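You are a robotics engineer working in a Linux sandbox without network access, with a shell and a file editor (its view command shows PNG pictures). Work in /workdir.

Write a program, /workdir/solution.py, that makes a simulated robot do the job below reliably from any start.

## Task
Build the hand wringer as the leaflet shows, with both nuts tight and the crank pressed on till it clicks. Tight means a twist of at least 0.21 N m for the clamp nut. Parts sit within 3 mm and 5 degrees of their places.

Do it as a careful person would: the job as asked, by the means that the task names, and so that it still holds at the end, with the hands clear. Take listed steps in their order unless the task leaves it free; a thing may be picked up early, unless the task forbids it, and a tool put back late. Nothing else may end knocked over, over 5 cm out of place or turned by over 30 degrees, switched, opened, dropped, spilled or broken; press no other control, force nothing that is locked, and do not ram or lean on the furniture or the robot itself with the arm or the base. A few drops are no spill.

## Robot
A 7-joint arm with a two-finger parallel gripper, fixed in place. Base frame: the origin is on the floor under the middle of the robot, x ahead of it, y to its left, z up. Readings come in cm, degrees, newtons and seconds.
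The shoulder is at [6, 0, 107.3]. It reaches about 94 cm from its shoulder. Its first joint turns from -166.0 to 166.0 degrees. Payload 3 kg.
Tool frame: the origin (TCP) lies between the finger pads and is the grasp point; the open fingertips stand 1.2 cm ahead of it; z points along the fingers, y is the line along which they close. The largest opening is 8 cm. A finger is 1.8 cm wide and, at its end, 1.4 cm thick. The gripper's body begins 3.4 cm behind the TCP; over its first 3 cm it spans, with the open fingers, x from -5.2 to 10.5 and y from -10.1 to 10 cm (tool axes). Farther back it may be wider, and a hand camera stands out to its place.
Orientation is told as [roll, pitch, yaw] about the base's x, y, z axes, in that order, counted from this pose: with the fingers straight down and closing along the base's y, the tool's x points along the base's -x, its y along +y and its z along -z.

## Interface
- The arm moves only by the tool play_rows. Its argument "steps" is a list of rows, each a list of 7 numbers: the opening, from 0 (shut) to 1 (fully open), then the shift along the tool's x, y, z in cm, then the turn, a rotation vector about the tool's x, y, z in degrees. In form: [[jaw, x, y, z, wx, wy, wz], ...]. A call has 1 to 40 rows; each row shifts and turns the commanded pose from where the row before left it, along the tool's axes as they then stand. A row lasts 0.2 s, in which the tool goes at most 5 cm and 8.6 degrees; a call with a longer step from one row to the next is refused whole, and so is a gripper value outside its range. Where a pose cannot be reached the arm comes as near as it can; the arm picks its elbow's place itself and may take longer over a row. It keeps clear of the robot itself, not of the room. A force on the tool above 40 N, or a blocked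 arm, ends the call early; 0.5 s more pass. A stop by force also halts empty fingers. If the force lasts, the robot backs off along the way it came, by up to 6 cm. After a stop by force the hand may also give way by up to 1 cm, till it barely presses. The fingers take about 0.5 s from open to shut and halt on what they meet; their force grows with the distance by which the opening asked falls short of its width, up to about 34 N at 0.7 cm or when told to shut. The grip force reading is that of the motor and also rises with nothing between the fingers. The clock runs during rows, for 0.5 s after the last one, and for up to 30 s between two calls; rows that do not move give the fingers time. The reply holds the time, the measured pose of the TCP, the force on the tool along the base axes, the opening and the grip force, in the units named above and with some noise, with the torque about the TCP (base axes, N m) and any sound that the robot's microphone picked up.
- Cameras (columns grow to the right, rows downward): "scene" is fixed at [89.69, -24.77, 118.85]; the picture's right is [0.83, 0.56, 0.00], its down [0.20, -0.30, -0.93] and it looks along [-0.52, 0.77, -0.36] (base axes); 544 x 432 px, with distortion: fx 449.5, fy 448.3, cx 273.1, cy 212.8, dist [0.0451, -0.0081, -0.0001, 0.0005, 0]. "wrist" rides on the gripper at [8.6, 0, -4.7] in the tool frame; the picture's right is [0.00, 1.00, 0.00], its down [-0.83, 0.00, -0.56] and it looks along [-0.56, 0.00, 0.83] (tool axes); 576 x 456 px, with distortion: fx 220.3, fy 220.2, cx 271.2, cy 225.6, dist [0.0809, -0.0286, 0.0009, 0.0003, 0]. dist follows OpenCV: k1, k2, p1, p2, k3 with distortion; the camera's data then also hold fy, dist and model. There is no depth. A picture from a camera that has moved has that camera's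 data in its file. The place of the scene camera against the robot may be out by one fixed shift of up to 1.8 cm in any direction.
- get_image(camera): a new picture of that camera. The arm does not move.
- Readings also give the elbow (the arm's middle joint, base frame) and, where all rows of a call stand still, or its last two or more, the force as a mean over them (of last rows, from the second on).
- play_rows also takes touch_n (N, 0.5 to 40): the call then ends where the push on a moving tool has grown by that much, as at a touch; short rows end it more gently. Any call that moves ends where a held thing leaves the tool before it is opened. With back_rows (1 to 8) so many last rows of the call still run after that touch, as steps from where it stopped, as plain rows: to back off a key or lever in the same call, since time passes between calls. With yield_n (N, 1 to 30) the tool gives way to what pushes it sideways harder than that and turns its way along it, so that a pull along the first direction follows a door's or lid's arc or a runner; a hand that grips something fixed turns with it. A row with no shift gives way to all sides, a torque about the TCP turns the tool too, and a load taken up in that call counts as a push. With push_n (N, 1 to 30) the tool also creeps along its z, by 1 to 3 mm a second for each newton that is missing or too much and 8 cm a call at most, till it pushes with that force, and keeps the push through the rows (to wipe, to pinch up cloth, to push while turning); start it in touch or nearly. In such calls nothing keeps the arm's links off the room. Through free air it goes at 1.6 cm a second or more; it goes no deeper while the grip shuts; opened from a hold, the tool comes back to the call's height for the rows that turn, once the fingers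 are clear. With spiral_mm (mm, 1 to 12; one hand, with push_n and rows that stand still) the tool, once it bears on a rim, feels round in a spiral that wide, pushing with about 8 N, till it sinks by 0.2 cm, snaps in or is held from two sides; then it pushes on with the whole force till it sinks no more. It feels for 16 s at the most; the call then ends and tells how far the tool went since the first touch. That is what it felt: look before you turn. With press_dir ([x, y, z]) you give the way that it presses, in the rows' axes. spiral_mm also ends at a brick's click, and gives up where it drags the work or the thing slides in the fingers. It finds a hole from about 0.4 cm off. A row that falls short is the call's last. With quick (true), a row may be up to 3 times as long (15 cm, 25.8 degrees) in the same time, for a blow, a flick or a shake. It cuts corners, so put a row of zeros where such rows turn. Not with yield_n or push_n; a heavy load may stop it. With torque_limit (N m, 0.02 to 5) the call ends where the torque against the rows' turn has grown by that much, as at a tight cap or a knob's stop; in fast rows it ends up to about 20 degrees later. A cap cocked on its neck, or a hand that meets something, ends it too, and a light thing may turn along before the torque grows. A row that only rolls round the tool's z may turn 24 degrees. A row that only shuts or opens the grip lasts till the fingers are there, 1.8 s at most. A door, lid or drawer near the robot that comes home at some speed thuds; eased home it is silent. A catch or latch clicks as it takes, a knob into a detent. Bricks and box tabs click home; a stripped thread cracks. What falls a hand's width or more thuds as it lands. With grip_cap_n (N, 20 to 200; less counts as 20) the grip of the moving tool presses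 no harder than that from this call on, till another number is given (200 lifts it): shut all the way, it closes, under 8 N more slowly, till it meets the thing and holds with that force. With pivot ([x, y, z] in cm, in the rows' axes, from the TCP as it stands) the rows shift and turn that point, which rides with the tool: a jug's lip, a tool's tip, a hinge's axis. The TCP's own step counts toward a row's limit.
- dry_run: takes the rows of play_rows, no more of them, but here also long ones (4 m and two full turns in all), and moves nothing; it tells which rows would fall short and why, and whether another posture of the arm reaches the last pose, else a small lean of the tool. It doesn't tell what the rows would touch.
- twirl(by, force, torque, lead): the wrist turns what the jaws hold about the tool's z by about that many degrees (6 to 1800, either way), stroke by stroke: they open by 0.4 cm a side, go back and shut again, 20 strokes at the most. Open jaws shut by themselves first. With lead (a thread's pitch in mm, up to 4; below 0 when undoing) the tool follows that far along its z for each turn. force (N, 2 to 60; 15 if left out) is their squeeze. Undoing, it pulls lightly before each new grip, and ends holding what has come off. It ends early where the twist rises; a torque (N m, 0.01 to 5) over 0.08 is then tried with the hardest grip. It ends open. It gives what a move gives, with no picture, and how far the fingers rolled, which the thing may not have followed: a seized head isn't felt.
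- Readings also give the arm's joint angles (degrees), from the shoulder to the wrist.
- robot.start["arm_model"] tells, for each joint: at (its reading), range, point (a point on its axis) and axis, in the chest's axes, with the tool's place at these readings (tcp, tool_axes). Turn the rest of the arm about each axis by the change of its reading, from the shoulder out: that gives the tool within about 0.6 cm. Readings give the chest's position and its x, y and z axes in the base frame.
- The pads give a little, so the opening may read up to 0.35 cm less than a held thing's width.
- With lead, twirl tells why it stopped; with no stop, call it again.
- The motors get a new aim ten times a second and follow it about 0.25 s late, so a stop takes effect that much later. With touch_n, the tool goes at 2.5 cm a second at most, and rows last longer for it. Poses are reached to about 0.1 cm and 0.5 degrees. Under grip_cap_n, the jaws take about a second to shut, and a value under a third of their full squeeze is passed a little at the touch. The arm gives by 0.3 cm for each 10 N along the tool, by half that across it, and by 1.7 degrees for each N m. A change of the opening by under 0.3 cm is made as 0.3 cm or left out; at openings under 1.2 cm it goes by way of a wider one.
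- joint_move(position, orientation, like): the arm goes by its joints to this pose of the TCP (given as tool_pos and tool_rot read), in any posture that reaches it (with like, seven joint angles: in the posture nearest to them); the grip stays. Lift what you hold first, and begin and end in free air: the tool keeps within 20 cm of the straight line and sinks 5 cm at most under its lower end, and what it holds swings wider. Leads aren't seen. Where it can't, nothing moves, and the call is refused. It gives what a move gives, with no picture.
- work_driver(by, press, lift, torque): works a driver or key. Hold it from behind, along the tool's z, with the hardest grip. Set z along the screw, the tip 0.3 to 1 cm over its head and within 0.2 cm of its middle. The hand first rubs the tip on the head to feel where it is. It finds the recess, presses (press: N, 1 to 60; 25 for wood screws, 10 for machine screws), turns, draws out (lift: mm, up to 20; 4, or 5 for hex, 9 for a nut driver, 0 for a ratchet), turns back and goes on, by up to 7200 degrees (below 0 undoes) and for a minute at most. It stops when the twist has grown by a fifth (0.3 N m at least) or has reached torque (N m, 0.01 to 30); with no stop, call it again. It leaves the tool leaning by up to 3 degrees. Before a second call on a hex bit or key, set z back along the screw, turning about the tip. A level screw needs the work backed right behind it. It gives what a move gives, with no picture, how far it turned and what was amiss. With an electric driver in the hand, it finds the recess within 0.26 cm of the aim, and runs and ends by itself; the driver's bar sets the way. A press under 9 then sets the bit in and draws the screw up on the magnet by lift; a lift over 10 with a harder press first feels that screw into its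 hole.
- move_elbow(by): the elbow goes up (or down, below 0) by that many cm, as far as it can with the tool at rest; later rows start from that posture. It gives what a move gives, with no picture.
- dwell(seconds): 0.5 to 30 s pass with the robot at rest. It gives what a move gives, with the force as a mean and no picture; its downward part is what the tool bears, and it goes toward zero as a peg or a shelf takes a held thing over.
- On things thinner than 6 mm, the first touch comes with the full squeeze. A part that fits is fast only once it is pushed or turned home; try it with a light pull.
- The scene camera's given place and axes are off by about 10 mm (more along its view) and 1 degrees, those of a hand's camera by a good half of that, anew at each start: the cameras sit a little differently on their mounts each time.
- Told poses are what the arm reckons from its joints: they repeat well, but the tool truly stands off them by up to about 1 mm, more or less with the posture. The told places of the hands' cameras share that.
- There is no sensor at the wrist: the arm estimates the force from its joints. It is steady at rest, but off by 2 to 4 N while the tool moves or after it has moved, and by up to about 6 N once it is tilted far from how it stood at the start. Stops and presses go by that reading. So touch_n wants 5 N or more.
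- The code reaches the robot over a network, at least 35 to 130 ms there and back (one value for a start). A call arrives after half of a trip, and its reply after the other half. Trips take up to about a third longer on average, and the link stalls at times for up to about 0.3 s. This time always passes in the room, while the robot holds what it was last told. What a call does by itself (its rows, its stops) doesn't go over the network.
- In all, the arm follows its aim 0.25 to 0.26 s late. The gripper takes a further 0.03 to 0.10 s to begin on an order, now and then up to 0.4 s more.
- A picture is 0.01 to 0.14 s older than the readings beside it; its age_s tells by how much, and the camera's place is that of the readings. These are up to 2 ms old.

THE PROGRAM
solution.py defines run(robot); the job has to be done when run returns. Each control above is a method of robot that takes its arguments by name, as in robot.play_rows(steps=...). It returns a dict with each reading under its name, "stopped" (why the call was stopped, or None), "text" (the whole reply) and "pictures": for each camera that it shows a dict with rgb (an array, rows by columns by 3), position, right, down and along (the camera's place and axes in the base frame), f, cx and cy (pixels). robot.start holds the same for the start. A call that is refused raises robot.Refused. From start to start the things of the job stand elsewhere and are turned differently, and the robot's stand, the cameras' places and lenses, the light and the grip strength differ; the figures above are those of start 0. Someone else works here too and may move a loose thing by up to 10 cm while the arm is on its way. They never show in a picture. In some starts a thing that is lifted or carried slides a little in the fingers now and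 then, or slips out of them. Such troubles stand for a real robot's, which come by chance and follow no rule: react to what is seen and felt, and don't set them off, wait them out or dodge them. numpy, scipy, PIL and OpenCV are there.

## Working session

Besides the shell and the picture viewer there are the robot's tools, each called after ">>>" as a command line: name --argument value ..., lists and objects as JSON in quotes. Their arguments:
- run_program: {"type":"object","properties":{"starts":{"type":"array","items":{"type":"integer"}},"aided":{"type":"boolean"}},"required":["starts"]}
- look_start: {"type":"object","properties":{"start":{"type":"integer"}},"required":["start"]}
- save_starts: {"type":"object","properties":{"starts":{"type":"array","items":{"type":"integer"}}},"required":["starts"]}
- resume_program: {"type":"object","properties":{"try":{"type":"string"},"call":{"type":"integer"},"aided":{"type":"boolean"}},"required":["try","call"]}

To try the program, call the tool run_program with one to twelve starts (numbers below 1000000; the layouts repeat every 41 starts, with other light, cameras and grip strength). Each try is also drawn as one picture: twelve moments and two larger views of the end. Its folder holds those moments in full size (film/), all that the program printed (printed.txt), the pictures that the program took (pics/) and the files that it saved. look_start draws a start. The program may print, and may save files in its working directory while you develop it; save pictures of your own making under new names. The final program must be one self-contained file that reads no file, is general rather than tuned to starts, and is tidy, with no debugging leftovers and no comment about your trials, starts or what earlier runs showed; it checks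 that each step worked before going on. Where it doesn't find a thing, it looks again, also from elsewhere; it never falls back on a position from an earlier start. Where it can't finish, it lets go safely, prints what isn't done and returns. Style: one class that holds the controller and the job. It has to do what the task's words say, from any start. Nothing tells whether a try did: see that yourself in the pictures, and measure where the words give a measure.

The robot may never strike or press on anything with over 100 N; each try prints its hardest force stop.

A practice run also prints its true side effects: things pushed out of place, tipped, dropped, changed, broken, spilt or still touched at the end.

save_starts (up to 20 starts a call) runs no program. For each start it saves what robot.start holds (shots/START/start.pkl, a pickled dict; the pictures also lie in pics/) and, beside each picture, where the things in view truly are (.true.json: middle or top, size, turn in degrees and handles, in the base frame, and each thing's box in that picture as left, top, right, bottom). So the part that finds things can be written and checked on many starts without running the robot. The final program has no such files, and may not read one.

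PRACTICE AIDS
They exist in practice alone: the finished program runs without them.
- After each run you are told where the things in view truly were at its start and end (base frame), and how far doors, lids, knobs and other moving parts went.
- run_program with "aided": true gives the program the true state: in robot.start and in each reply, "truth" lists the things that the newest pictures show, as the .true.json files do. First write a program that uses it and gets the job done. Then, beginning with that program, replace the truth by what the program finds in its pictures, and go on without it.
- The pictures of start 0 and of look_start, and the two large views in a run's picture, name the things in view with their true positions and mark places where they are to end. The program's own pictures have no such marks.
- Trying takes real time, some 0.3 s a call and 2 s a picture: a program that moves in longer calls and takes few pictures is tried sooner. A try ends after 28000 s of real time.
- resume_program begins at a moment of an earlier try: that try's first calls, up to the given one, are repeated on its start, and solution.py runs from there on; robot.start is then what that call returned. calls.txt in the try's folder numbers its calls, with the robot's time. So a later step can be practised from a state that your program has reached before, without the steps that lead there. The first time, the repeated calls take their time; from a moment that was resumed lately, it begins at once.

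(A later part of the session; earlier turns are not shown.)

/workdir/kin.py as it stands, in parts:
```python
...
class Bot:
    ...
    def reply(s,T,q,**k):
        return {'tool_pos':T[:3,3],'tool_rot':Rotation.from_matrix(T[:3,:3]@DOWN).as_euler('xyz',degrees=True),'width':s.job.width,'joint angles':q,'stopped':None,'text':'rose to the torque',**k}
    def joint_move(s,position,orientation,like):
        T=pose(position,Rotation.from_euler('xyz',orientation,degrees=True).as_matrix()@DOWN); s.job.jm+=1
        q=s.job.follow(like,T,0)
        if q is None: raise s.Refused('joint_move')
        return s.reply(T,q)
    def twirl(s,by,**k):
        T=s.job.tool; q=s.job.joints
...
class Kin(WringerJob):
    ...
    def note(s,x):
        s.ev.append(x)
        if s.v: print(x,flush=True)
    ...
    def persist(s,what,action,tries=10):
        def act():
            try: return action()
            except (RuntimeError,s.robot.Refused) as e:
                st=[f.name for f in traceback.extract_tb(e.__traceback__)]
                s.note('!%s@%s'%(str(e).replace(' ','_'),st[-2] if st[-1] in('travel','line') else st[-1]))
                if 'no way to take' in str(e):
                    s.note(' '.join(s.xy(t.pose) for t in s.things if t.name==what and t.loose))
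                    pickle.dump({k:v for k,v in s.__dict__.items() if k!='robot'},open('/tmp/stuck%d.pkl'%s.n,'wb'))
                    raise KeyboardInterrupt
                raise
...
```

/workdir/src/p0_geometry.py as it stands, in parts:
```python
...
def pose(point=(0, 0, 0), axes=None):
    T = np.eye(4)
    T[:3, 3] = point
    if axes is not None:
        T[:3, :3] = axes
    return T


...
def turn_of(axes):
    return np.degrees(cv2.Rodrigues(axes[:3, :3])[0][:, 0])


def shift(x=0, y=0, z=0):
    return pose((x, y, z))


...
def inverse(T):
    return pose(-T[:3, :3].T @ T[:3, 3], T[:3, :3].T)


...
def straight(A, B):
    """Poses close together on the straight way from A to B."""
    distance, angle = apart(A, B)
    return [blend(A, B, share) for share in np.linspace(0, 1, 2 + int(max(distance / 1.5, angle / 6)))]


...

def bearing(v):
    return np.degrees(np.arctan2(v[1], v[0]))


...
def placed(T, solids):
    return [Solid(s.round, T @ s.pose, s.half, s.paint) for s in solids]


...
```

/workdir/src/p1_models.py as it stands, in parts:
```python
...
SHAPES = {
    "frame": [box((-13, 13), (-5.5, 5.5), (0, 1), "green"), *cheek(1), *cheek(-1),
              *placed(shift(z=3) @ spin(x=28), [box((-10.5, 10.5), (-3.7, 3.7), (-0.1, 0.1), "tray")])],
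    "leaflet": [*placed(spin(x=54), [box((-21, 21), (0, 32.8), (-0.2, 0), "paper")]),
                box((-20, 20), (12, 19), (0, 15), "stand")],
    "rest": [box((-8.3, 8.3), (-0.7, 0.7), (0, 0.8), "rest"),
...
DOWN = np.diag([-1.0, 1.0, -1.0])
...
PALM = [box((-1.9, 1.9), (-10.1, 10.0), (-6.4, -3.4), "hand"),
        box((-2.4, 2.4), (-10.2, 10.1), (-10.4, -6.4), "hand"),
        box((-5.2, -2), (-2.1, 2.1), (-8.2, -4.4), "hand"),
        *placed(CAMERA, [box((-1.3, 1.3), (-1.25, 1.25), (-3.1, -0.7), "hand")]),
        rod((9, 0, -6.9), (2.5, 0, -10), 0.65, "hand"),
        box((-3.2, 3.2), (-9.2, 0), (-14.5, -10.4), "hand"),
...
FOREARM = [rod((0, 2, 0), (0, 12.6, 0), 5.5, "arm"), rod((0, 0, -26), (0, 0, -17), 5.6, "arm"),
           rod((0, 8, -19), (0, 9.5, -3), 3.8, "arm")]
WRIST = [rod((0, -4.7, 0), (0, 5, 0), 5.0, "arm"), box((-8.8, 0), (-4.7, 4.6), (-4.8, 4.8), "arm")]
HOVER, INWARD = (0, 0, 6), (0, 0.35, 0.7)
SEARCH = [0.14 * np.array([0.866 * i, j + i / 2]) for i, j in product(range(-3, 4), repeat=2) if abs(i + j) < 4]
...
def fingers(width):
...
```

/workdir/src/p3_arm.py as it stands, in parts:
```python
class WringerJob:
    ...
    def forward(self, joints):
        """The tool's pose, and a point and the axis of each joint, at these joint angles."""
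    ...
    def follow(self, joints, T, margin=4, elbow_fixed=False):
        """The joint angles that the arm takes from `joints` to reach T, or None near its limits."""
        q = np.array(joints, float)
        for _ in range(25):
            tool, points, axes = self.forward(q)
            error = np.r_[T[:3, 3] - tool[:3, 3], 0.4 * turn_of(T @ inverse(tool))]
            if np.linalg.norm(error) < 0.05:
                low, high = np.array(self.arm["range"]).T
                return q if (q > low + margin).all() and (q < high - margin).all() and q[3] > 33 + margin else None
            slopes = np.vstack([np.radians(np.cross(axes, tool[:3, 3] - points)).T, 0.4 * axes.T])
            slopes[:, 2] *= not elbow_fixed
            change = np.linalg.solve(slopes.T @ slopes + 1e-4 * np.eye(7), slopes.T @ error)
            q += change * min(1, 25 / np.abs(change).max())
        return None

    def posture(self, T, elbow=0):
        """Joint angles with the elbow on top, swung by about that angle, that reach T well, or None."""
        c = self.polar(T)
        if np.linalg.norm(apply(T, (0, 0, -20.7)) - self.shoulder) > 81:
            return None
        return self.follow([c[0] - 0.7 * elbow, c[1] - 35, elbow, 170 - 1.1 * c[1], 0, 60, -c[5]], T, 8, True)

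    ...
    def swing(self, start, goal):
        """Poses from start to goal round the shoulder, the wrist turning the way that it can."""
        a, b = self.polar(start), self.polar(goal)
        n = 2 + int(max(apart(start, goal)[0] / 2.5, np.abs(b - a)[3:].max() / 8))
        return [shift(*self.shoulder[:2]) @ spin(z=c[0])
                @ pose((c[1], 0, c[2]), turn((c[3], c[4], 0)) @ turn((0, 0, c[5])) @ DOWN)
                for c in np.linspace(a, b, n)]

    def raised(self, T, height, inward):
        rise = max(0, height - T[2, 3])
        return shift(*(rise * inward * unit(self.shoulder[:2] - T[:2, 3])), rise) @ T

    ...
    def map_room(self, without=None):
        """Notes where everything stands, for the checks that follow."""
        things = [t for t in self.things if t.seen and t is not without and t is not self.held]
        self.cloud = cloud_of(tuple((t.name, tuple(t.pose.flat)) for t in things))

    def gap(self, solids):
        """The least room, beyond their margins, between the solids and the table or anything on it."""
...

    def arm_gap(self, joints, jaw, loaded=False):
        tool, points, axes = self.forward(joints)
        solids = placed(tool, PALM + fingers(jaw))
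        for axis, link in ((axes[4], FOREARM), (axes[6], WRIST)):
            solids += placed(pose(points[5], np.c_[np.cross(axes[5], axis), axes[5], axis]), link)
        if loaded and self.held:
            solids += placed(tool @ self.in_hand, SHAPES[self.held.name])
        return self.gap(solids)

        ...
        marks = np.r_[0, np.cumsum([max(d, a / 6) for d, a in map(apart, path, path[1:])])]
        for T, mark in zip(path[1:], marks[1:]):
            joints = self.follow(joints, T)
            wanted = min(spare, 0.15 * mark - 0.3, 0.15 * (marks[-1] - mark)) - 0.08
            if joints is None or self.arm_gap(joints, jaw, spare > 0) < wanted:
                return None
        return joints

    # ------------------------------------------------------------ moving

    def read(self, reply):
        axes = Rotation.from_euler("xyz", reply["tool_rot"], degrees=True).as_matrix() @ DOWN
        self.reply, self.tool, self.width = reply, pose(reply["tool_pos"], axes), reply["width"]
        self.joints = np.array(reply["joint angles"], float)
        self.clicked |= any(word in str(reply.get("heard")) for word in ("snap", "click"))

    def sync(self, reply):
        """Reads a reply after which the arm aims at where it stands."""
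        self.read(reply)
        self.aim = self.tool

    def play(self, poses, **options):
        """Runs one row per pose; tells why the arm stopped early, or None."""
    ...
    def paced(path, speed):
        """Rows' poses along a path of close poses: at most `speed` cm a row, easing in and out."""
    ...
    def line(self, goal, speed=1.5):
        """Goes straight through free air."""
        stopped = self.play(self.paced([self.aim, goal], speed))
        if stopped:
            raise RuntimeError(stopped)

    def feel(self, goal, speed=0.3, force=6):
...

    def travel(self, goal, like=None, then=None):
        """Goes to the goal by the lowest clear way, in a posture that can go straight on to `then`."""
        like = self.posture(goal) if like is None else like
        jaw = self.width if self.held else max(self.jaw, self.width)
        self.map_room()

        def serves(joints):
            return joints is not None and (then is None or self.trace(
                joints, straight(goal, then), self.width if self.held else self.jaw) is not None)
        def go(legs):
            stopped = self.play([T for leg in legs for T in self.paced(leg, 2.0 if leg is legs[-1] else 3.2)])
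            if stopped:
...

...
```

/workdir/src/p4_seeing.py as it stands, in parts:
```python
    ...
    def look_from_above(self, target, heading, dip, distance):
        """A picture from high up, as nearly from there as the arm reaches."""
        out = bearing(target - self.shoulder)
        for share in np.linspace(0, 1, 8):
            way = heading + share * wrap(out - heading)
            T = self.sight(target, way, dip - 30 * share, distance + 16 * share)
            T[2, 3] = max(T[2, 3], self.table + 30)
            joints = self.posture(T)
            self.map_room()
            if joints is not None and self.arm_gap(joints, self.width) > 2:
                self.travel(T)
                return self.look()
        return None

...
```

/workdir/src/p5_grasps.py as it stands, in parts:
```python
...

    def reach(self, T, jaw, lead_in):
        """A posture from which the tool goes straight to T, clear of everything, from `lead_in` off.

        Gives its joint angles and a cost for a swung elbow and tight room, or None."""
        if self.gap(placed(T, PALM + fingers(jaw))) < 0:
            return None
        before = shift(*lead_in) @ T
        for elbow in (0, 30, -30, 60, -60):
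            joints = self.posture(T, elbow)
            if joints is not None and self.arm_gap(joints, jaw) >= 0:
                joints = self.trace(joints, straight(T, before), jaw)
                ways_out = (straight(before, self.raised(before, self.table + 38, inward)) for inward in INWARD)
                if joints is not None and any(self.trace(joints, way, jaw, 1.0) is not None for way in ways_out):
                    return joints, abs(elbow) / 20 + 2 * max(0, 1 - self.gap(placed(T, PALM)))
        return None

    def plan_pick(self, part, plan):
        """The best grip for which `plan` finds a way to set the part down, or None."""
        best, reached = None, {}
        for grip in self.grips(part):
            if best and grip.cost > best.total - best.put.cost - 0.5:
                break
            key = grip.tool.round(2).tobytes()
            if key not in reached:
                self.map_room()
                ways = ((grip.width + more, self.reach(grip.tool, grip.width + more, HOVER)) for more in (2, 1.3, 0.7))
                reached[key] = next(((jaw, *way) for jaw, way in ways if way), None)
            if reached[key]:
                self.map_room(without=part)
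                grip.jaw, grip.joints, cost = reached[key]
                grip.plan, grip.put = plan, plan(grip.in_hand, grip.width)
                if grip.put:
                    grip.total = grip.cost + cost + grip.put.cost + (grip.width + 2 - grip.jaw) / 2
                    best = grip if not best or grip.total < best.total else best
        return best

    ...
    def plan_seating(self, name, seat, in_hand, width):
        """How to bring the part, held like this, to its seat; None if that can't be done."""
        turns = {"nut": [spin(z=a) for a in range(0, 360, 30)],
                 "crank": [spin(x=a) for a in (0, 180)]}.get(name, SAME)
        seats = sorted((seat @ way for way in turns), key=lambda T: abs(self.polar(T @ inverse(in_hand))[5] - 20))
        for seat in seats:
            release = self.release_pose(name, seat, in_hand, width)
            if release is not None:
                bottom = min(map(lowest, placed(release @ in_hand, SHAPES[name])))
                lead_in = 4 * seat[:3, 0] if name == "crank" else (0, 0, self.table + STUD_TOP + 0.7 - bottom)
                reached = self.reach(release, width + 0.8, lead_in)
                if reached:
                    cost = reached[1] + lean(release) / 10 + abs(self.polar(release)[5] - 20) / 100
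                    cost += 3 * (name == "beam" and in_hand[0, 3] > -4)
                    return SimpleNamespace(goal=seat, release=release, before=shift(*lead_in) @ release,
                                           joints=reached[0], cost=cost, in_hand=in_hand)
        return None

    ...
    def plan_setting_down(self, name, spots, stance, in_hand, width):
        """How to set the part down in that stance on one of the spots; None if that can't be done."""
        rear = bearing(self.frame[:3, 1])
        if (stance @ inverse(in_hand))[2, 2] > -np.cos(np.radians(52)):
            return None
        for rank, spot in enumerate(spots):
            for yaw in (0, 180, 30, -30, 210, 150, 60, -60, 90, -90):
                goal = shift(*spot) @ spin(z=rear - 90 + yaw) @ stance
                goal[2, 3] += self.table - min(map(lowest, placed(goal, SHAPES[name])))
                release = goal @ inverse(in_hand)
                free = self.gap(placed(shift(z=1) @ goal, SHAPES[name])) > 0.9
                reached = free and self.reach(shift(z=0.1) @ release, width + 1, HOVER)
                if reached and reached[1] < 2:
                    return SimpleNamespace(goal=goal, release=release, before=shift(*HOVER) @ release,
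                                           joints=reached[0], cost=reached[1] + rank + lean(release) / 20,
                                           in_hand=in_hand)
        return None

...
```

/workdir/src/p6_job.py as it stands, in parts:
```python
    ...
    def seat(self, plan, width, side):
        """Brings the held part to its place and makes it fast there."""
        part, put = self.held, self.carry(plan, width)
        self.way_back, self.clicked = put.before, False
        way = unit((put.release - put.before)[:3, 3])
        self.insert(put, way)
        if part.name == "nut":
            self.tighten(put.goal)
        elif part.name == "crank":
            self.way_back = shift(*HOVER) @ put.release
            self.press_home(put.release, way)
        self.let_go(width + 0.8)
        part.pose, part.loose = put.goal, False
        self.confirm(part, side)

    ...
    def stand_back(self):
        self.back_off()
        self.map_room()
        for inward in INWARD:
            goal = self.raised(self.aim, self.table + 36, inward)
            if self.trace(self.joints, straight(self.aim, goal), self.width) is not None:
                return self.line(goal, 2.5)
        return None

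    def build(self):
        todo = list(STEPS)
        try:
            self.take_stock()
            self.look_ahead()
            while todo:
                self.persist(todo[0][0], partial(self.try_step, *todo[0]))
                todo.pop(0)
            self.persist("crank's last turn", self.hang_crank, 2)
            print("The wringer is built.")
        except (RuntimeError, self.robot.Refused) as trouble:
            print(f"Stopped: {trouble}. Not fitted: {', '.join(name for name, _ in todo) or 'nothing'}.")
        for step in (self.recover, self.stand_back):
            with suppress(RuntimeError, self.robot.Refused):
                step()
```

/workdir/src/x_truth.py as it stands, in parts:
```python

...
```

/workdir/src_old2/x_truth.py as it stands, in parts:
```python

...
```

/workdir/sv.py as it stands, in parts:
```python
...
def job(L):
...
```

```bash
cd /workdir && time python3 kin.py 2>&1 | cut -c1-260
```

```text
< truncated: earlier output is in /tmp/bash_jobs.1000/4037d02533c4/stdout >
m24 spr[l28 e-1]>(14,1)r67 !no_clear_way@take spr[l28 e-1]>(14,1)r67 !no_clear_way@take spr[l28 e-1]>(14,1)r67 !no_clear_way@take spr[l28 e-1]>(14,1)r67 !no_clear_way@take spr[l28 e-1]>(14,1)r67 !no_clear_way@take spr[l28 e-1]>(14,1)r67 !no_clear
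 2 FAIL  64s jm7 pre>(6,11)r68 !no_clear_way@take pre>(6,11)r68 !no_clear_way@take pre>(6,11)r68 !no_clear_way@take pre>(6,11)r68 !no_clear_way@take pre>(6,11)r68 !no_clear_way@take pre>(6,11)r68 !no_clear_way@take
 3 ok    42s jm2 nut[l21 e0]>(3,12)r66 nut[l28 e-0]>(9,10)r64 cra>(-27,7)r71
 4 FAIL  77s jm2 bro[l49 e29] spr[l7 e33] nut[l21 e-1]>(22,11)r80 !no_way_to_take_it@try_step (-5,13)r84
 5 FAIL  12s jm14 pre[l21 e-1] cra[l0 e-64] !no_clear_way@take cra[l0 e-64] !no_clear_way@take cra[l0 e-64] !no_clear_way@take cra[l0 e-64] !no_clear_way@take cra[l0 e-64] !no_clear_way@take cra[l0 e-64] !no_clear_way@take
 6 FAIL  35s jm15 dri>(-2,-13)r39 bro[l21 e1]>(6,-26)r25 spr[l0 e-66] nut[l0 e37] cra[l7 e-35]>(-24,-1)r57 !no_clear_way@carry !no_clear_way@carry !no_clear_way@carry !no_clear_way@carry !no_clear_way@carry
 7 ok    36s jm4 nut[l0 e34] nut[l28 e-0]>(-4,11)r69 cra[l0 e-33]
 8 ok    33s jm5 nut[l28 e-0]>(6,10)r66
 9 ok    24s jm7 bro[l0 e34] bro[l7 e-62]>(-19,12)r80 pre[l14 e-32] !no_clear_way@carry
10 FAIL   5s jm1 !no_way_to_take_it@try_step (-6,10)r73
11 FAIL  27s jm2 pre[l28 e7] pre[l49 e-1] spr[l21 e-0] nut[l0 e34] nut[l28 e-0]>(7,9)r69 !no_way_to_take_it@try_step (-29,4)r86
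12 ok    11s jm2 cra[l0 e-33]>(-20,5)r66
13 FAIL  30s jm1 dri>(5,-14)r35 top[l7 e-97]>(5,-21)r28 !no_clear_way@carry
14 FAIL  17s jm0 bro[l35 e4] !no_clear_way@take bro[l35 e4] !no_clear_way@take bro[l35 e4] !no_clear_way@take bro[l35 e4] !no_clear_way@take bro[l35 e4] !no_clear_way@take bro[l35 e4] !no_clear_way@take
15 ok    12s jm5 cra[l7 e-62]>(-23,6)r76 pre[l28 e1] !no_clear_way@carry
16 FAIL  36s jm26 pre[l0 e34]>(-1,9)r66 cra[l28 e2]>(-25,0)r69 !no_clear_way@take cra[l28 e2]>(-25,0)r69 !no_clear_way@take cra[l28 e2]>(-25,0)r69 !no_clear_way@take cra[l28 e2]>(-25,0)r69 !no_clear_way@take cra[l28 e2]>(-25,0)r69 !no_clear_way@take cra[l28 e2
17 FAIL  16s jm1 !no_way_to_take_it@try_step (-5,9)r77
18 FAIL  69s jm4 nut[l7 e32]>(1,10)r79 bro[l7 e62] !no_way_to_take_it@try_step (12,9)r79
19 ok    13s jm6 bro[l21 e1] pre[l42 e0] spr[l0 e35] cra[l0 e-33]
20 FAIL  10s jm2 bro[l7 e32] bro>(-7,-24)r41 pre[l0 e64] pre[l0 e-34]>(5,8)r62 !no_clear_way@take !no_clear_way@take !no_clear_way@take !no_clear_way@take !no_clear_way@take
21 ok    14s jm7 pre[l7 e-65] pre[l14 e-34] spr[l7 e33] cra>(-27,2)r70
22 FAIL  33s jm12 pre[l21 e-0]>(19,6)r68 spr[l35 e-2] !no_clear_way@take spr[l35 e-2] !no_clear_way@take spr[l35 e-2] !no_clear_way@take spr[l35 e-2] !no_clear_way@take spr[l35 e-2] !no_clear_way@take spr[l35 e-2] !no_clear_way@take
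23 FAIL  53s jm1 bro[l28 e-0] spr[l0 e-64]>(10,12)r68 nut[l7 e35]>(19,2)r61 !no_clear_way@take nut[l7 e35]>(19,2)r61 !no_clear_way@take nut[l7 e35]>(19,2)r61 !no_clear_way@take nut[l7 e35]>(19,2)r61 !no_clear_way@take nut[l7 e35]>(19,2)r61 !no_clear_way@take
24 FAIL  60s jm18 pre[l7 e63]>(-7,10)r75 dri[l0 e-67] spr[l0 e34] cra[l49 e1]>(-26,2)r77 !no_clear_way@take cra[l49 e1]>(-26,2)r77 !no_clear_way@take cra[l49 e1]>(-26,2)r77 !no_clear_way@take cra[l49 e1]>(-26,2)r77 !no_clear_way@take cra[l49 e1]>(-26,2)r77 !no
25 ok    28s jm6 pre>(-2,12)r72 nut[l0 e34] nut[l7 e36]>(18,1)r60 !no_clear_way@carry
26 FAIL  56s jm17 pre[l7 e-34]>(-18,-0)r63 pre>(7,12)r73 spr[l7 e64] nut[l14 e35]>(23,5)r70 cra[l0 e-32]>(-22,8)r73 !no_clear_way@carry !no_clear_way@carry !no_clear_way@carry !no_clear_way@carry !no_clear_way@carry
27 ok     9s jm2 bro[l28 e-2]>(28,22)r81
28 FAIL  21s jm18 pre[l21 e0]>(-7,9)r69 !no_clear_way@take !no_clear_way@take !no_clear_way@take !no_clear_way@take !no_clear_way@take !no_clear_way@take
29 FAIL  19s jm12 pre[l28 e-7] !no_clear_way@take !no_clear_way@take !no_clear_way@take !no_clear_way@take !no_clear_way@take !no_clear_way@take
30 FAIL  34s jm27 bro[l0 e-64] pre[l42 e-1] 
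Still running in the background as job /tmp/bash_jobs.1000/4037d02533c4 (pid 6374).
```

```bash
cd /workdir && pkill -f kin.py; cp -r src src_old3; python3 - <<'E'
p='src/p3_arm.py'; s=open(p).read()
a=s.index('    def arm_gap('); b=s.index('    # ------------------------------------------------------------ moving')
s=s[:a]+'''    def arm_gap(self, joints, jaw, load=()):
        """The gap of the arm and of its load, which is given in the tool's axes."""
        tool, points, axes = self.forward(joints)
        solids = placed(tool, [*PALM, *fingers(jaw), *load])
        for axis, link in ((axes[4], FOREARM), (axes[6], WRIST)):
            solids += placed(pose(points[5], np.array([cross(axes[5], axis), axes[5], axis]).T), link)
        return self.gap(solids)

    def trace(self, joints, path, jaw, load=(), spare=0.0, slack=0.0):
        """The joint angles at the path's end, or None if the arm can't follow it and keep clear.

        Away from the path's ends it keeps `spare` more room; `slack` is what may be missing anywhere."""
        marks = np.r_[0, np.cumsum([max(d, a / 6) for d, a in map(apart, path, path[1:])])]
        for T, mark in zip(path[1:], marks[1:]):
            joints = self.follow(joints, T, 4 - 8 * slack)
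            wanted = np.clip(0.15 * min(mark, marks[-1] - mark) - 0.3, 0, spare) - slack
            if joints is None or self.arm_gap(joints, jaw, load) < wanted:
                return None
        return joints

    def way_up(self, joints, start, jaw, load=(), slack=0.0):
        """A clear path from the pose up to where nothing stands, and the joint angles there; or None."""
        for first, inward in product((0, 9, 18), (0, 0.35, 0.7, -0.45)):
            corner = shift(z=first) @ start
            path = straight(start, corner) + straight(corner, self.raised(corner, self.table + OPEN_AIR, inward))
            end = self.trace(joints, path, jaw, load, 0.8, slack) if inward or not first else None
            if end is not None:
                return path, end
        return None

'''+s[b:]
a=s.index('    def travel(')
s=s[:a]+'''    def go(self, *paths):
        stopped = self.play([T for path in paths for T in self.paced(path, 2.0 if path is paths[-1] else 3.2)])
        if stopped:
            raise RuntimeError(stopped)

    def load(self):
        return placed(self.in_hand, SHAPES[self.held.name]) if self.held else []

    def travel(self, goal, like, then=None):
        """Goes to the goal by the lowest clear way, in a posture that can go straight on to `then`.

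        Where no low way gives such a posture, it goes high up and changes to the posture `like` there."""
        self.map_room()
        jaw, load = self.width if self.held else self.jaw, self.load()
        low = max(self.aim[2, 3], goal[2, 3])
        for height, inward in product(np.arange(low, max(low + 1, self.table + OPEN_AIR), 4), (0, 0.35, 0.7)):
            a, b = self.raised(self.aim, height, inward), self.raised(goal, height, inward)
            legs = [straight(self.aim, a), self.swing(a, b), straight(b, goal)]
            end = self.trace(self.joints, sum(legs, []), max(jaw, self.width), load, 2.0, 0.05)
            if end is not None:
                onward = then is None or self.trace(end, straight(goal, then), jaw) is not None
                if onward and abs(end[2] - like[2]) < 35 and self.way_up(end, goal, jaw, load):
                    return self.go(*legs)
                break
        out, back = (next(filter(None, (self.way_up(*where, jaw, load, slack) for slack in (0, 0.15, 0.4))), None)
                     for where in ((self.joints, self.aim), (like, goal)))
        if not (out and back):
            raise RuntimeError("no clear way")
        self.go(out[0])
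        self.change_posture(back[0][-1], back[1])
        if np.abs(self.joints - back[1]).max() > 6 and self.trace(self.joints, back[0][::-1], jaw, load) is None:
            raise RuntimeError("the arm did not take the posture")
        return self.go(back[0][::-1])

    def change_posture(self, T, like):
        angles = Rotation.from_matrix(T[:3, :3] @ DOWN).as_euler("xyz", degrees=True)
        self.sync(self.robot.joint_move(position=T[:3, 3].tolist(), orientation=angles.tolist(), like=like.tolist()))
'''
s=s.replace('''        stopped = self.play(self.paced([self.aim, goal], speed))
        if stopped:
            raise RuntimeError(stopped)
''','''        self.go([self.aim, goal], speed=speed)
''')
s=s.replace('''    def go(self, *paths):
        stopped = self.play([T for path in paths for T in self.paced(path, 2.0 if path is paths[-1] else 3.2)])
''','''    def go(self, *paths, speed=2.4):
        stopped = self.play([T for path in paths for T in self.paced(path, speed)])
''')
s=s.replace("np.radians(np.cross(axes, tool[:3, 3] - points)).T","np.radians(cross(axes.T, (tool[:3, 3] - points).T))")
s=s.replace("            error = np.r_[T[:3, 3] - tool[:3, 3], 0.4 * turn_of(T @ inverse(tool))]","            error = np.concatenate([T[:3, 3] - tool[:3, 3], 0.4 * turn_of(T[:3, :3] @ tool[:3, :3].T)])")
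open(p,'w').write(s)
p='src/p0_geometry.py'; s=open(p).read()
s=s.replace('''def bearing(''','''def cross(a, b):
    return np.array([a[1] * b[2] - a[2] * b[1], a[2] * b[0] - a[0] * b[2], a[0] * b[1] - a[1] * b[0]])


def bearing(''')
s=s.replace("2 + int(max(distance / 1.5, angle / 6))","2 + int(max(distance / 2, angle / 7))")
open(p,'w').write(s)
p='src/p1_models.py'; s=open(p).read()
s=s.replace("HOVER, INWARD = (0, 0, 6), (0, 0.35, 0.7)","HOVER, OPEN_AIR = (0, 0, 6), 40")
open(p,'w').write(s)
p='src/p4_seeing.py'; s=open(p).read()
s=s.replace('''self.arm_gap(joints, self.width) > 2:
                self.travel(T)''','''self.arm_gap(joints, self.width) > 2 and self.way_up(joints, T, self.width):
                self.travel(T, joints)''')
open(p,'w').write(s)
p='src/p5_grasps.py'; s=open(p).read()
a=s.index('    def reach('); b=s.index('    def plan_pick(')
s=s[:a]+'''    def reach(self, T, jaw, lead_in, load=()):
        """A posture `lead_in` off T that has a way up with the load and from which the tool goes straight to T.

        Gives its joint angles and a cost for a swung elbow and tight room, or None."""
        if self.gap(placed(T, PALM + fingers(jaw))) < 0:
            return None
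        before = shift(*lead_in) @ T
        for elbow in (0, 30, -30, 60, -60, 85, -85):
            joints = self.posture(T, elbow)
            if joints is not None and self.arm_gap(joints, jaw) >= 0:
                joints = self.trace(joints, straight(T, before), jaw)
                if joints is not None and self.way_up(joints, before, jaw, load):
                    return joints, abs(elbow) / 20 + 2 * max(0, 1 - self.gap(placed(T, PALM)))
        return None

'''+s[b:]
s=s.replace('''                ways = ((grip.width + more, self.reach(grip.tool, grip.width + more, HOVER)) for more in (2, 1.3, 0.7))
''','''                load = placed(grip.in_hand, SHAPES[part.name])
                ways = ((jaw, self.reach(grip.tool, jaw, HOVER, load)) for jaw in grip.width + np.array([2, 1.3, 0.7]))
''')
s=s.replace("self.reach(release, width + 0.8, lead_in)","self.reach(release, width + 0.8, lead_in, placed(in_hand, SHAPES[name]))")
s=s.replace("self.reach(shift(z=0.1) @ release, width + 1, HOVER)","self.reach(shift(z=0.1) @ release, width + 1, HOVER, placed(in_hand, SHAPES[name]))")
open(p,'w').write(s)
p='src/p6_job.py'; s=open(p).read()
s=s.replace('''            self.way_back = shift(*HOVER) @ put.release
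''','')
a=s.index('        for inward in INWARD:'); b=s.index('    def build(')
s=s[:a]+'''        way = self.way_up(self.joints, self.aim, self.width, self.load(), 0.2)
        if way:
            self.go(way[0])

'''+s[b:]
open(p,'w').write(s)
s=open('kin.py').read()
s=s.replace("        return s.reply(T,q)\n","""        g=min(s.job.arm_gap(x,s.job.width,s.job.load()) for x in np.linspace(s.job.joints,q,12))
        if g<2.9: s.job.note('!jmgap%.1f'%g)
        return s.reply(T,q)
""",1)
s=s.replace("                raise\n","                if s.ev.count(s.ev[-1])>2: raise KeyboardInterrupt\n                raise\n")
s=s.replace("in('travel','line')","in('travel','line','go')")
open('kin.py','w').write(s)
E
./mk.sh x_lib.py x_truth.py e_job.py; (python3 kin.py > /tmp/k1.txt 2>&1 &); sleep 570; cut -c1-220 /tmp/k1.txt
```

```text
 0 FAIL  29s jm3 cra[l0 e-32]>(-24,-1)r73 !no_way_to_take_it@try_step (-16,10)r79
 1 ok    25s jm5 spr[l28 e-1]>(14,1)r67 nut[l0 e33] cra[l28 e-63]>(-22,-4)r69
 2 FAIL  66s jm1 pre[l21 e0]>(6,11)r68 !no_way_to_take_it@try_step (-9,11)r72
 3 ok    45s jm3 nut[l21 e0]>(3,12)r66 nut[l28 e-0]>(9,10)r64 cra>(-27,7)r71
 4 FAIL 108s jm3 bro[l49 e29] spr[l7 e33] nut[l21 e-1]>(22,11)r80 !no_way_to_take_it@try_step (-5,13)r84
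 5 ok    10s jm5 pre[l21 e-1] cra[l0 e-64]
 6 ok    38s jm7 dri>(-2,-13)r39 bro[l21 e2]>(6,-26)r25 spr[l0 e-66] nut[l0 e37] cra[l0 e-35]
 7 ok    30s jm7 nut[l0 e34] nut[l28 e0]>(-4,11)r69 cra[l0 e-33]
 8 ok    37s jm5 nut[l28 e-0]>(6,10)r66
 9 ok    16s jm7 bro[l0 e34] bro[l7 e-62]>(-19,12)r80 pre[l14 e-32]
10 FAIL   7s jm1 !no_way_to_take_it@try_step (-6,10)r73
11 FAIL  32s jm6 pre[l28 e7] pre[l49 e-1] spr[l21 e-0] nut[l0 e34] nut[l28 e-0]>(7,9)r69 !no_way_to_take_it@try_step (-29,4)r86
12 ok    14s jm6 cra[l0 e-33]>(-20,5)r66
13 ok    31s jm9 dri>(5,-14)r35 top[l0 e92]>(5,-21)r28 !jmgap1.7 !jmgap0.7 bro>(10,-8)r41 spr[l0 e67] cra[l0 e-35]
14 FAIL  27s jm4 bro[l35 e4] spr[l0 e32] nut[l28 e31]>(26,20)r86 !no_way_to_take_it@try_step (-22,7)r84
15 ok    14s jm4 cra[l7 e-62]>(-23,6)r76 pre[l28 e1]
16 ok    27s jm4 pre[l0 e34]>(-1,9)r66 cra[l28 e2]>(-25,0)r69
17 FAIL  18s jm3 cra[l7 e-62]>(-23,-0)r75 !no_way_to_take_it@try_step (-5,9)r77
18 FAIL  71s jm5 nut[l7 e32]>(1,10)r79 bro[l7 e62] !no_way_to_take_it@try_step (12,9)r79
19 ok    14s jm6 bro[l21 e1] pre[l42 e0] spr[l0 e35] cra[l0 e-33]
20 ok    14s jm4 bro[l7 e32] bro>(-7,-24)r41 pre[l0 e64] pre[l0 e-34]>(5,8)r62 cra>(-19,7)r72
21 ok    20s jm9 pre[l7 e-65] pre[l14 e-34] spr[l7 e33] cra>(-27,2)r70
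22 ok    17s jm3 pre[l21 e-0]>(19,6)r68 spr[l35 e-0] cra[l0 e-35]>(-25,-0)r58
23 ok    16s jm6 bro[l28 e-0] pre[l35 e-0]>(5,8)r64 spr[l7 e-33] nut[l0 e66] cra[l0 e-34]
24 ok    34s jm8 pre[l7 e63]>(-7,10)r75 dri[l0 e-67] spr[l0 e34] cra[l28 e-32]>(-26,2)r77 !jmgap-1.0
25 ok    26s jm6 pre>(-2,12)r72 nut[l0 e34] nut[l7 e36]>(18,1)r60
26 ok    32s jm9 pre[l7 e-34]>(-18,-0)r63 pre>(7,12)r73 spr[l7 e64] nut[l14 e35]>(23,5)r70 cra[l0 e-32]>(-22,8)r73
27 ok     6s jm2 bro[l28 e-2]>(28,22)r81
28 ok    27s jm6 pre[l21 e0]>(-7,9)r69 pre[l21 e-0] nut[l14 e-32]>(18,10)r71 cra[l21 e-33]>(-20,-8)r57
29 ok    24s jm1 pre[l28 e-7] spr[l21 e0] nut[l21 e-0]>(15,10)r74 cra[l21 e0]>(-22,2)r73
30 ok    29s jm9 bro[l0 e-64] pre[l28 e-3] spr[l28 e0] nut[l21 e0]>(17,10)r71 cra>(-26,2)r60
31 FAIL  22s jm0 !no_way_to_take_it@try_step (-12,12)r80
32 ok    44s jm6 nut>(3,9)r70 bro[l0 e34] bro>(-4,11)r72 pre[l0 e34] nut>(36,13)r80 cra[l14 e-33]>(-23,-6)r62
33 ok    31s jm6 pre[l0 e-33]>(7,11)r70 nut[l0 e65] nut[l21 e0]>(13,11)r70 cra[l0 e-62]
34 ok    14s jm6 pre>(20,-1)r54 nut[l0 e66] cra>(-27,0)r65
35 ok    27s jm5 pre>(2,12)r69 spr[l35 e2] nut[l0 e65] cra[l0 e-63]>(-21,6)r72
36 ok    26s jm7 bro>(3,12)r69 pre[l0 e65] spr[l42 e-3] spr[l21 e0] nut>(26,21)r78
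```

```bash
cd /workdir && ls && wc -l src/*.py && cat /tmp/bash_jobs.1000/4037d02533c4/stdout | tail -60
```

```text
__pycache__
armfit.py
base.py
core.py
crankchk.py
ex1.py
fitframe.py
fitparts.py
fitparts2.py
fitparts3.py
frame3.pkl
holdtest.py
iktest.py
kin.py
layouts.pkl
layouts.py
leaf.py
mk.sh
ov.py
picktest.py
pics
plandbg.py
plantest.py
runs
shots
show.py
solution.py
spottest.py
src
src_old1
src_old2
src_old3
start0
stats.py
sv.py
tonestats.py
vis.py
   21 src/dev.py
   21 src/e_1.py
   31 src/e_10.py
   19 src/e_11.py
   14 src/e_12.py
   24 src/e_2.py
   50 src/e_3.py
    7 src/e_4.py
   30 src/e_5.py
   22 src/e_6.py
   36 src/e_7.py
   14 src/e_8.py
   21 src/e_9.py
   67 src/e_job.py
    8 src/e_survey.py
  197 src/p0_geometry.py
  151 src/p1_models.py
  197 src/p2_pictures.py
  224 src/p3_arm.py
  268 src/p4_seeing.py
  143 src/p5_grasps.py
  281 src/p6_job.py
   11 src/x_lib.py
    9 src/x_s3.py
   13 src/x_truth.py
 1879 total
 0 FAIL  20s jm2 cra[l0 e-32]>(-24,-1)r73 !no_way_to_take_it@try_step (-16,10)r79
 1 FAIL  18s jm24 spr[l28 e-1]>(14,1)r67 !no_clear_way@take spr[l28 e-1]>(14,1)r67 !no_clear_way@take spr[l28 e-1]>(14,1)r67 !no_clear_way@take spr[l28 e-1]>(14,1)r67 !no_clear_way@take spr[l28 e-1]>(14,1)r67 !no_clear_way@take spr[l28 e-1]>(14,1)r67 !no_clear
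 2 FAIL  64s jm7 pre>(6,11)r68 !no_clear_way@take pre>(6,11)r68 !no_clear_way@take pre>(6,11)r68 !no_clear_way@take pre>(6,11)r68 !no_clear_way@take pre>(6,11)r68 !no_clear_way@take pre>(6,11)r68 !no_clear_way@take
 3 ok    42s jm2 nut[l21 e0]>(3,12)r66 nut[l28 e-0]>(9,10)r64 cra>(-27,7)r71
 4 FAIL  77s jm2 bro[l49 e29] spr[l7 e33] nut[l21 e-1]>(22,11)r80 !no_way_to_take_it@try_step (-5,13)r84
 5 FAIL  12s jm14 pre[l21 e-1] cra[l0 e-64] !no_clear_way@take cra[l0 e-64] !no_clear_way@take cra[l0 e-64] !no_clear_way@take cra[l0 e-64] !no_clear_way@take cra[l0 e-64] !no_clear_way@take cra[l0 e-64] !no_clear_way@take
 6 FAIL  35s jm15 dri>(-2,-13)r39 bro[l21 e1]>(6,-26)r25 spr[l0 e-66] nut[l0 e37] cra[l7 e-35]>(-24,-1)r57 !no_clear_way@carry !no_clear_way@carry !no_clear_way@carry !no_clear_way@carry !no_clear_way@carry
 7 ok    36s jm4 nut[l0 e34] nut[l28 e-0]>(-4,11)r69 cra[l0 e-33]
 8 ok    33s jm5 nut[l28 e-0]>(6,10)r66
 9 ok    24s jm7 bro[l0 e34] bro[l7 e-62]>(-19,12)r80 pre[l14 e-32] !no_clear_way@carry
10 FAIL   5s jm1 !no_way_to_take_it@try_step (-6,10)r73
11 FAIL  27s jm2 pre[l28 e7] pre[l49 e-1] spr[l21 e-0] nut[l0 e34] nut[l28 e-0]>(7,9)r69 !no_way_to_take_it@try_step (-29,4)r86
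12 ok    11s jm2 cra[l0 e-33]>(-20,5)r66
13 FAIL  30s jm1 dri>(5,-14)r35 top[l7 e-97]>(5,-21)r28 !no_clear_way@carry
14 FAIL  17s jm0 bro[l35 e4] !no_clear_way@take bro[l35 e4] !no_clear_way@take bro[l35 e4] !no_clear_way@take bro[l35 e4] !no_clear_way@take bro[l35 e4] !no_clear_way@take bro[l35 e4] !no_clear_way@take
15 ok    12s jm5 cra[l7 e-62]>(-23,6)r76 pre[l28 e1] !no_clear_way@carry
16 FAIL  36s jm26 pre[l0 e34]>(-1,9)r66 cra[l28 e2]>(-25,0)r69 !no_clear_way@take cra[l28 e2]>(-25,0)r69 !no_clear_way@take cra[l28 e2]>(-25,0)r69 !no_clear_way@take cra[l28 e2]>(-25,0)r69 !no_clear_way@take cra[l28 e2]>(-25,0)r69 !no_clear_way@take cra[l28 e2
17 FAIL  16s jm1 !no_way_to_take_it@try_step (-5,9)r77
18 FAIL  69s jm4 nut[l7 e32]>(1,10)r79 bro[l7 e62] !no_way_to_take_it@try_step (12,9)r79
19 ok    13s jm6 bro[l21 e1] pre[l42 e0] spr[l0 e35] cra[l0 e-33]
20 FAIL  10s jm2 bro[l7 e32] bro>(-7,-24)r41 pre[l0 e64] pre[l0 e-34]>(5,8)r62 !no_clear_way@take !no_clear_way@take !no_clear_way@take !no_clear_way@take !no_clear_way@take
21 ok    14s jm7 pre[l7 e-65] pre[l14 e-34] spr[l7 e33] cra>(-27,2)r70
22 FAIL  33s jm12 pre[l21 e-0]>(19,6)r68 spr[l35 e-2] !no_clear_way@take spr[l35 e-2] !no_clear_way@take spr[l35 e-2] !no_clear_way@take spr[l35 e-2] !no_clear_way@take spr[l35 e-2] !no_clear_way@take spr[l35 e-2] !no_clear_way@take
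23 FAIL  53s jm1 bro[l28 e-0] spr[l0 e-64]>(10,12)r68 nut[l7 e35]>(19,2)r61 !no_clear_way@take nut[l7 e35]>(19,2)r61 !no_clear_way@take nut[l7 e35]>(19,2)r61 !no_clear_way@take nut[l7 e35]>(19,2)r61 !no_clear_way@take nut[l7 e35]>(19,2)r61 !no_clear_way@take
24 FAIL  60s jm18 pre[l7 e63]>(-7,10)r75 dri[l0 e-67] spr[l0 e34] cra[l49 e1]>(-26,2)r77 !no_clear_way@take cra[l49 e1]>(-26,2)r77 !no_clear_way@take cra[l49 e1]>(-26,2)r77 !no_clear_way@take cra[l49 e1]>(-26,2)r77 !no_clear_way@take cra[l49 e1]>(-26,2)r77 !no
25 ok    28s jm6 pre>(-2,12)r72 nut[l0 e34] nut[l7 e36]>(18,1)r60 !no_clear_way@carry
26 FAIL  56s jm17 pre[l7 e-34]>(-18,-0)r63 pre>(7,12)r73 spr[l7 e64] nut[l14 e35]>(23,5)r70 cra[l0 e-32]>(-22,8)r73 !no_clear_way@carry !no_clear_way@carry !no_clear_way@carry !no_clear_way@carry !no_clear_way@carry
27 ok     9s jm2 bro[l28 e-2]>(28,22)r81
28 FAIL  21s jm18 pre[l21 e0]>(-7,9)r69 !no_clear_way@take !no_clear_way@take !no_clear_way@take !no_clear_way@take !no_clear_way@take !no_clear_way@take
29 FAIL  19s jm12 pre[l28 e-7] !no_clear_way@take !no_clear_way@take !no_clear_way@take !no_clear_way@take !no_clear_way@take !no_clear_way@take
30 FAIL  34s jm27 bro[l0 e-64] pre[l42 e-1] !no_clear_way@take pre[l42 e-1] !no_clear_way@take pre[l42 e-1] !no_clear_way@take pre[l42 e-1] !no_clear_way@take pre[l42 e-1] !no_clear_way@take pre[l42 e-1] !no_clear_way@take
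31 FAIL  25s jm0 !no_way_to_take_it@try_step (-12,12)r80
32 FAIL  55s jm13 nut>(3,9)r70 bro[l0 e34] bro>(-4,11)r72 pre[l0 e34] nut>(36,13)r80 cra[l14 e-33]>(-23,-6)r62 !no_clear_way@carry !no_clear_way@carry !no_clear_way@carry !no_clear_way@carry !no_clear_way@carry
33 FAIL  24s jm12 !no_clear_way@take !no_clear_way@take !no_clear_way@take !no_clear_way@take !no_clear_way@take !no_clear_way@take
34 ok    16s jm4 pre>(20,-1)r54 nut[l0 e66] cra>(-27,0)r65
35 FAIL  39s jm13 pre>(2,12)r69 spr[l14 e-33] !no_clear_way@take spr[l14 e-33] !no_clear_way@take spr[l14 e-33] !no_clear_way@take spr[l14 e-33] !no_clear_way@take spr[l14 e-33] !no_clear_way@take spr[l14 e-33] !no_clear_way@take
36 FAIL  34s jm3 bro>(3,12)r69 pre[l0 e65] spr[l42 e-3] spr[l21 e0] !no_clear_way@take spr[l21 e0] !no_clear_way@take spr[l21 e0] !no_clear_way@take spr[l21 e0] !no_clear_way@take spr[l21 e0] !no_clear_way@take spr[l21 e0] !no_clear_way@take
37 ok    38s jm8 pre[l21 e-0] pre[l0 e36] spr[l7 e36] nut[l0 e33] nut[l21 e0]>(16,10)r65 cra[l0 e-33]
38 FAIL  40s jm13 nut>(-13,11)r73 cra[l0 e-33]>(-24,0)r66 !no_clear_way@carry !no_clear_way@carry !no_clear_way@carry !no_clear_way@carry !no_clear_way@carry
39 FAIL  53s jm5 nut[l0 e-32]>(3,11)r74 nut[l0 e-63]>(9,10)r76 spr>(30,4)r81 !no_way_to_take_it@try_step (24,6)r78
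40 FAIL  31s jm1 nut[l0 e32]>(27,5)r75 !no_way_to_take_it@try_step (18,9)r76
```

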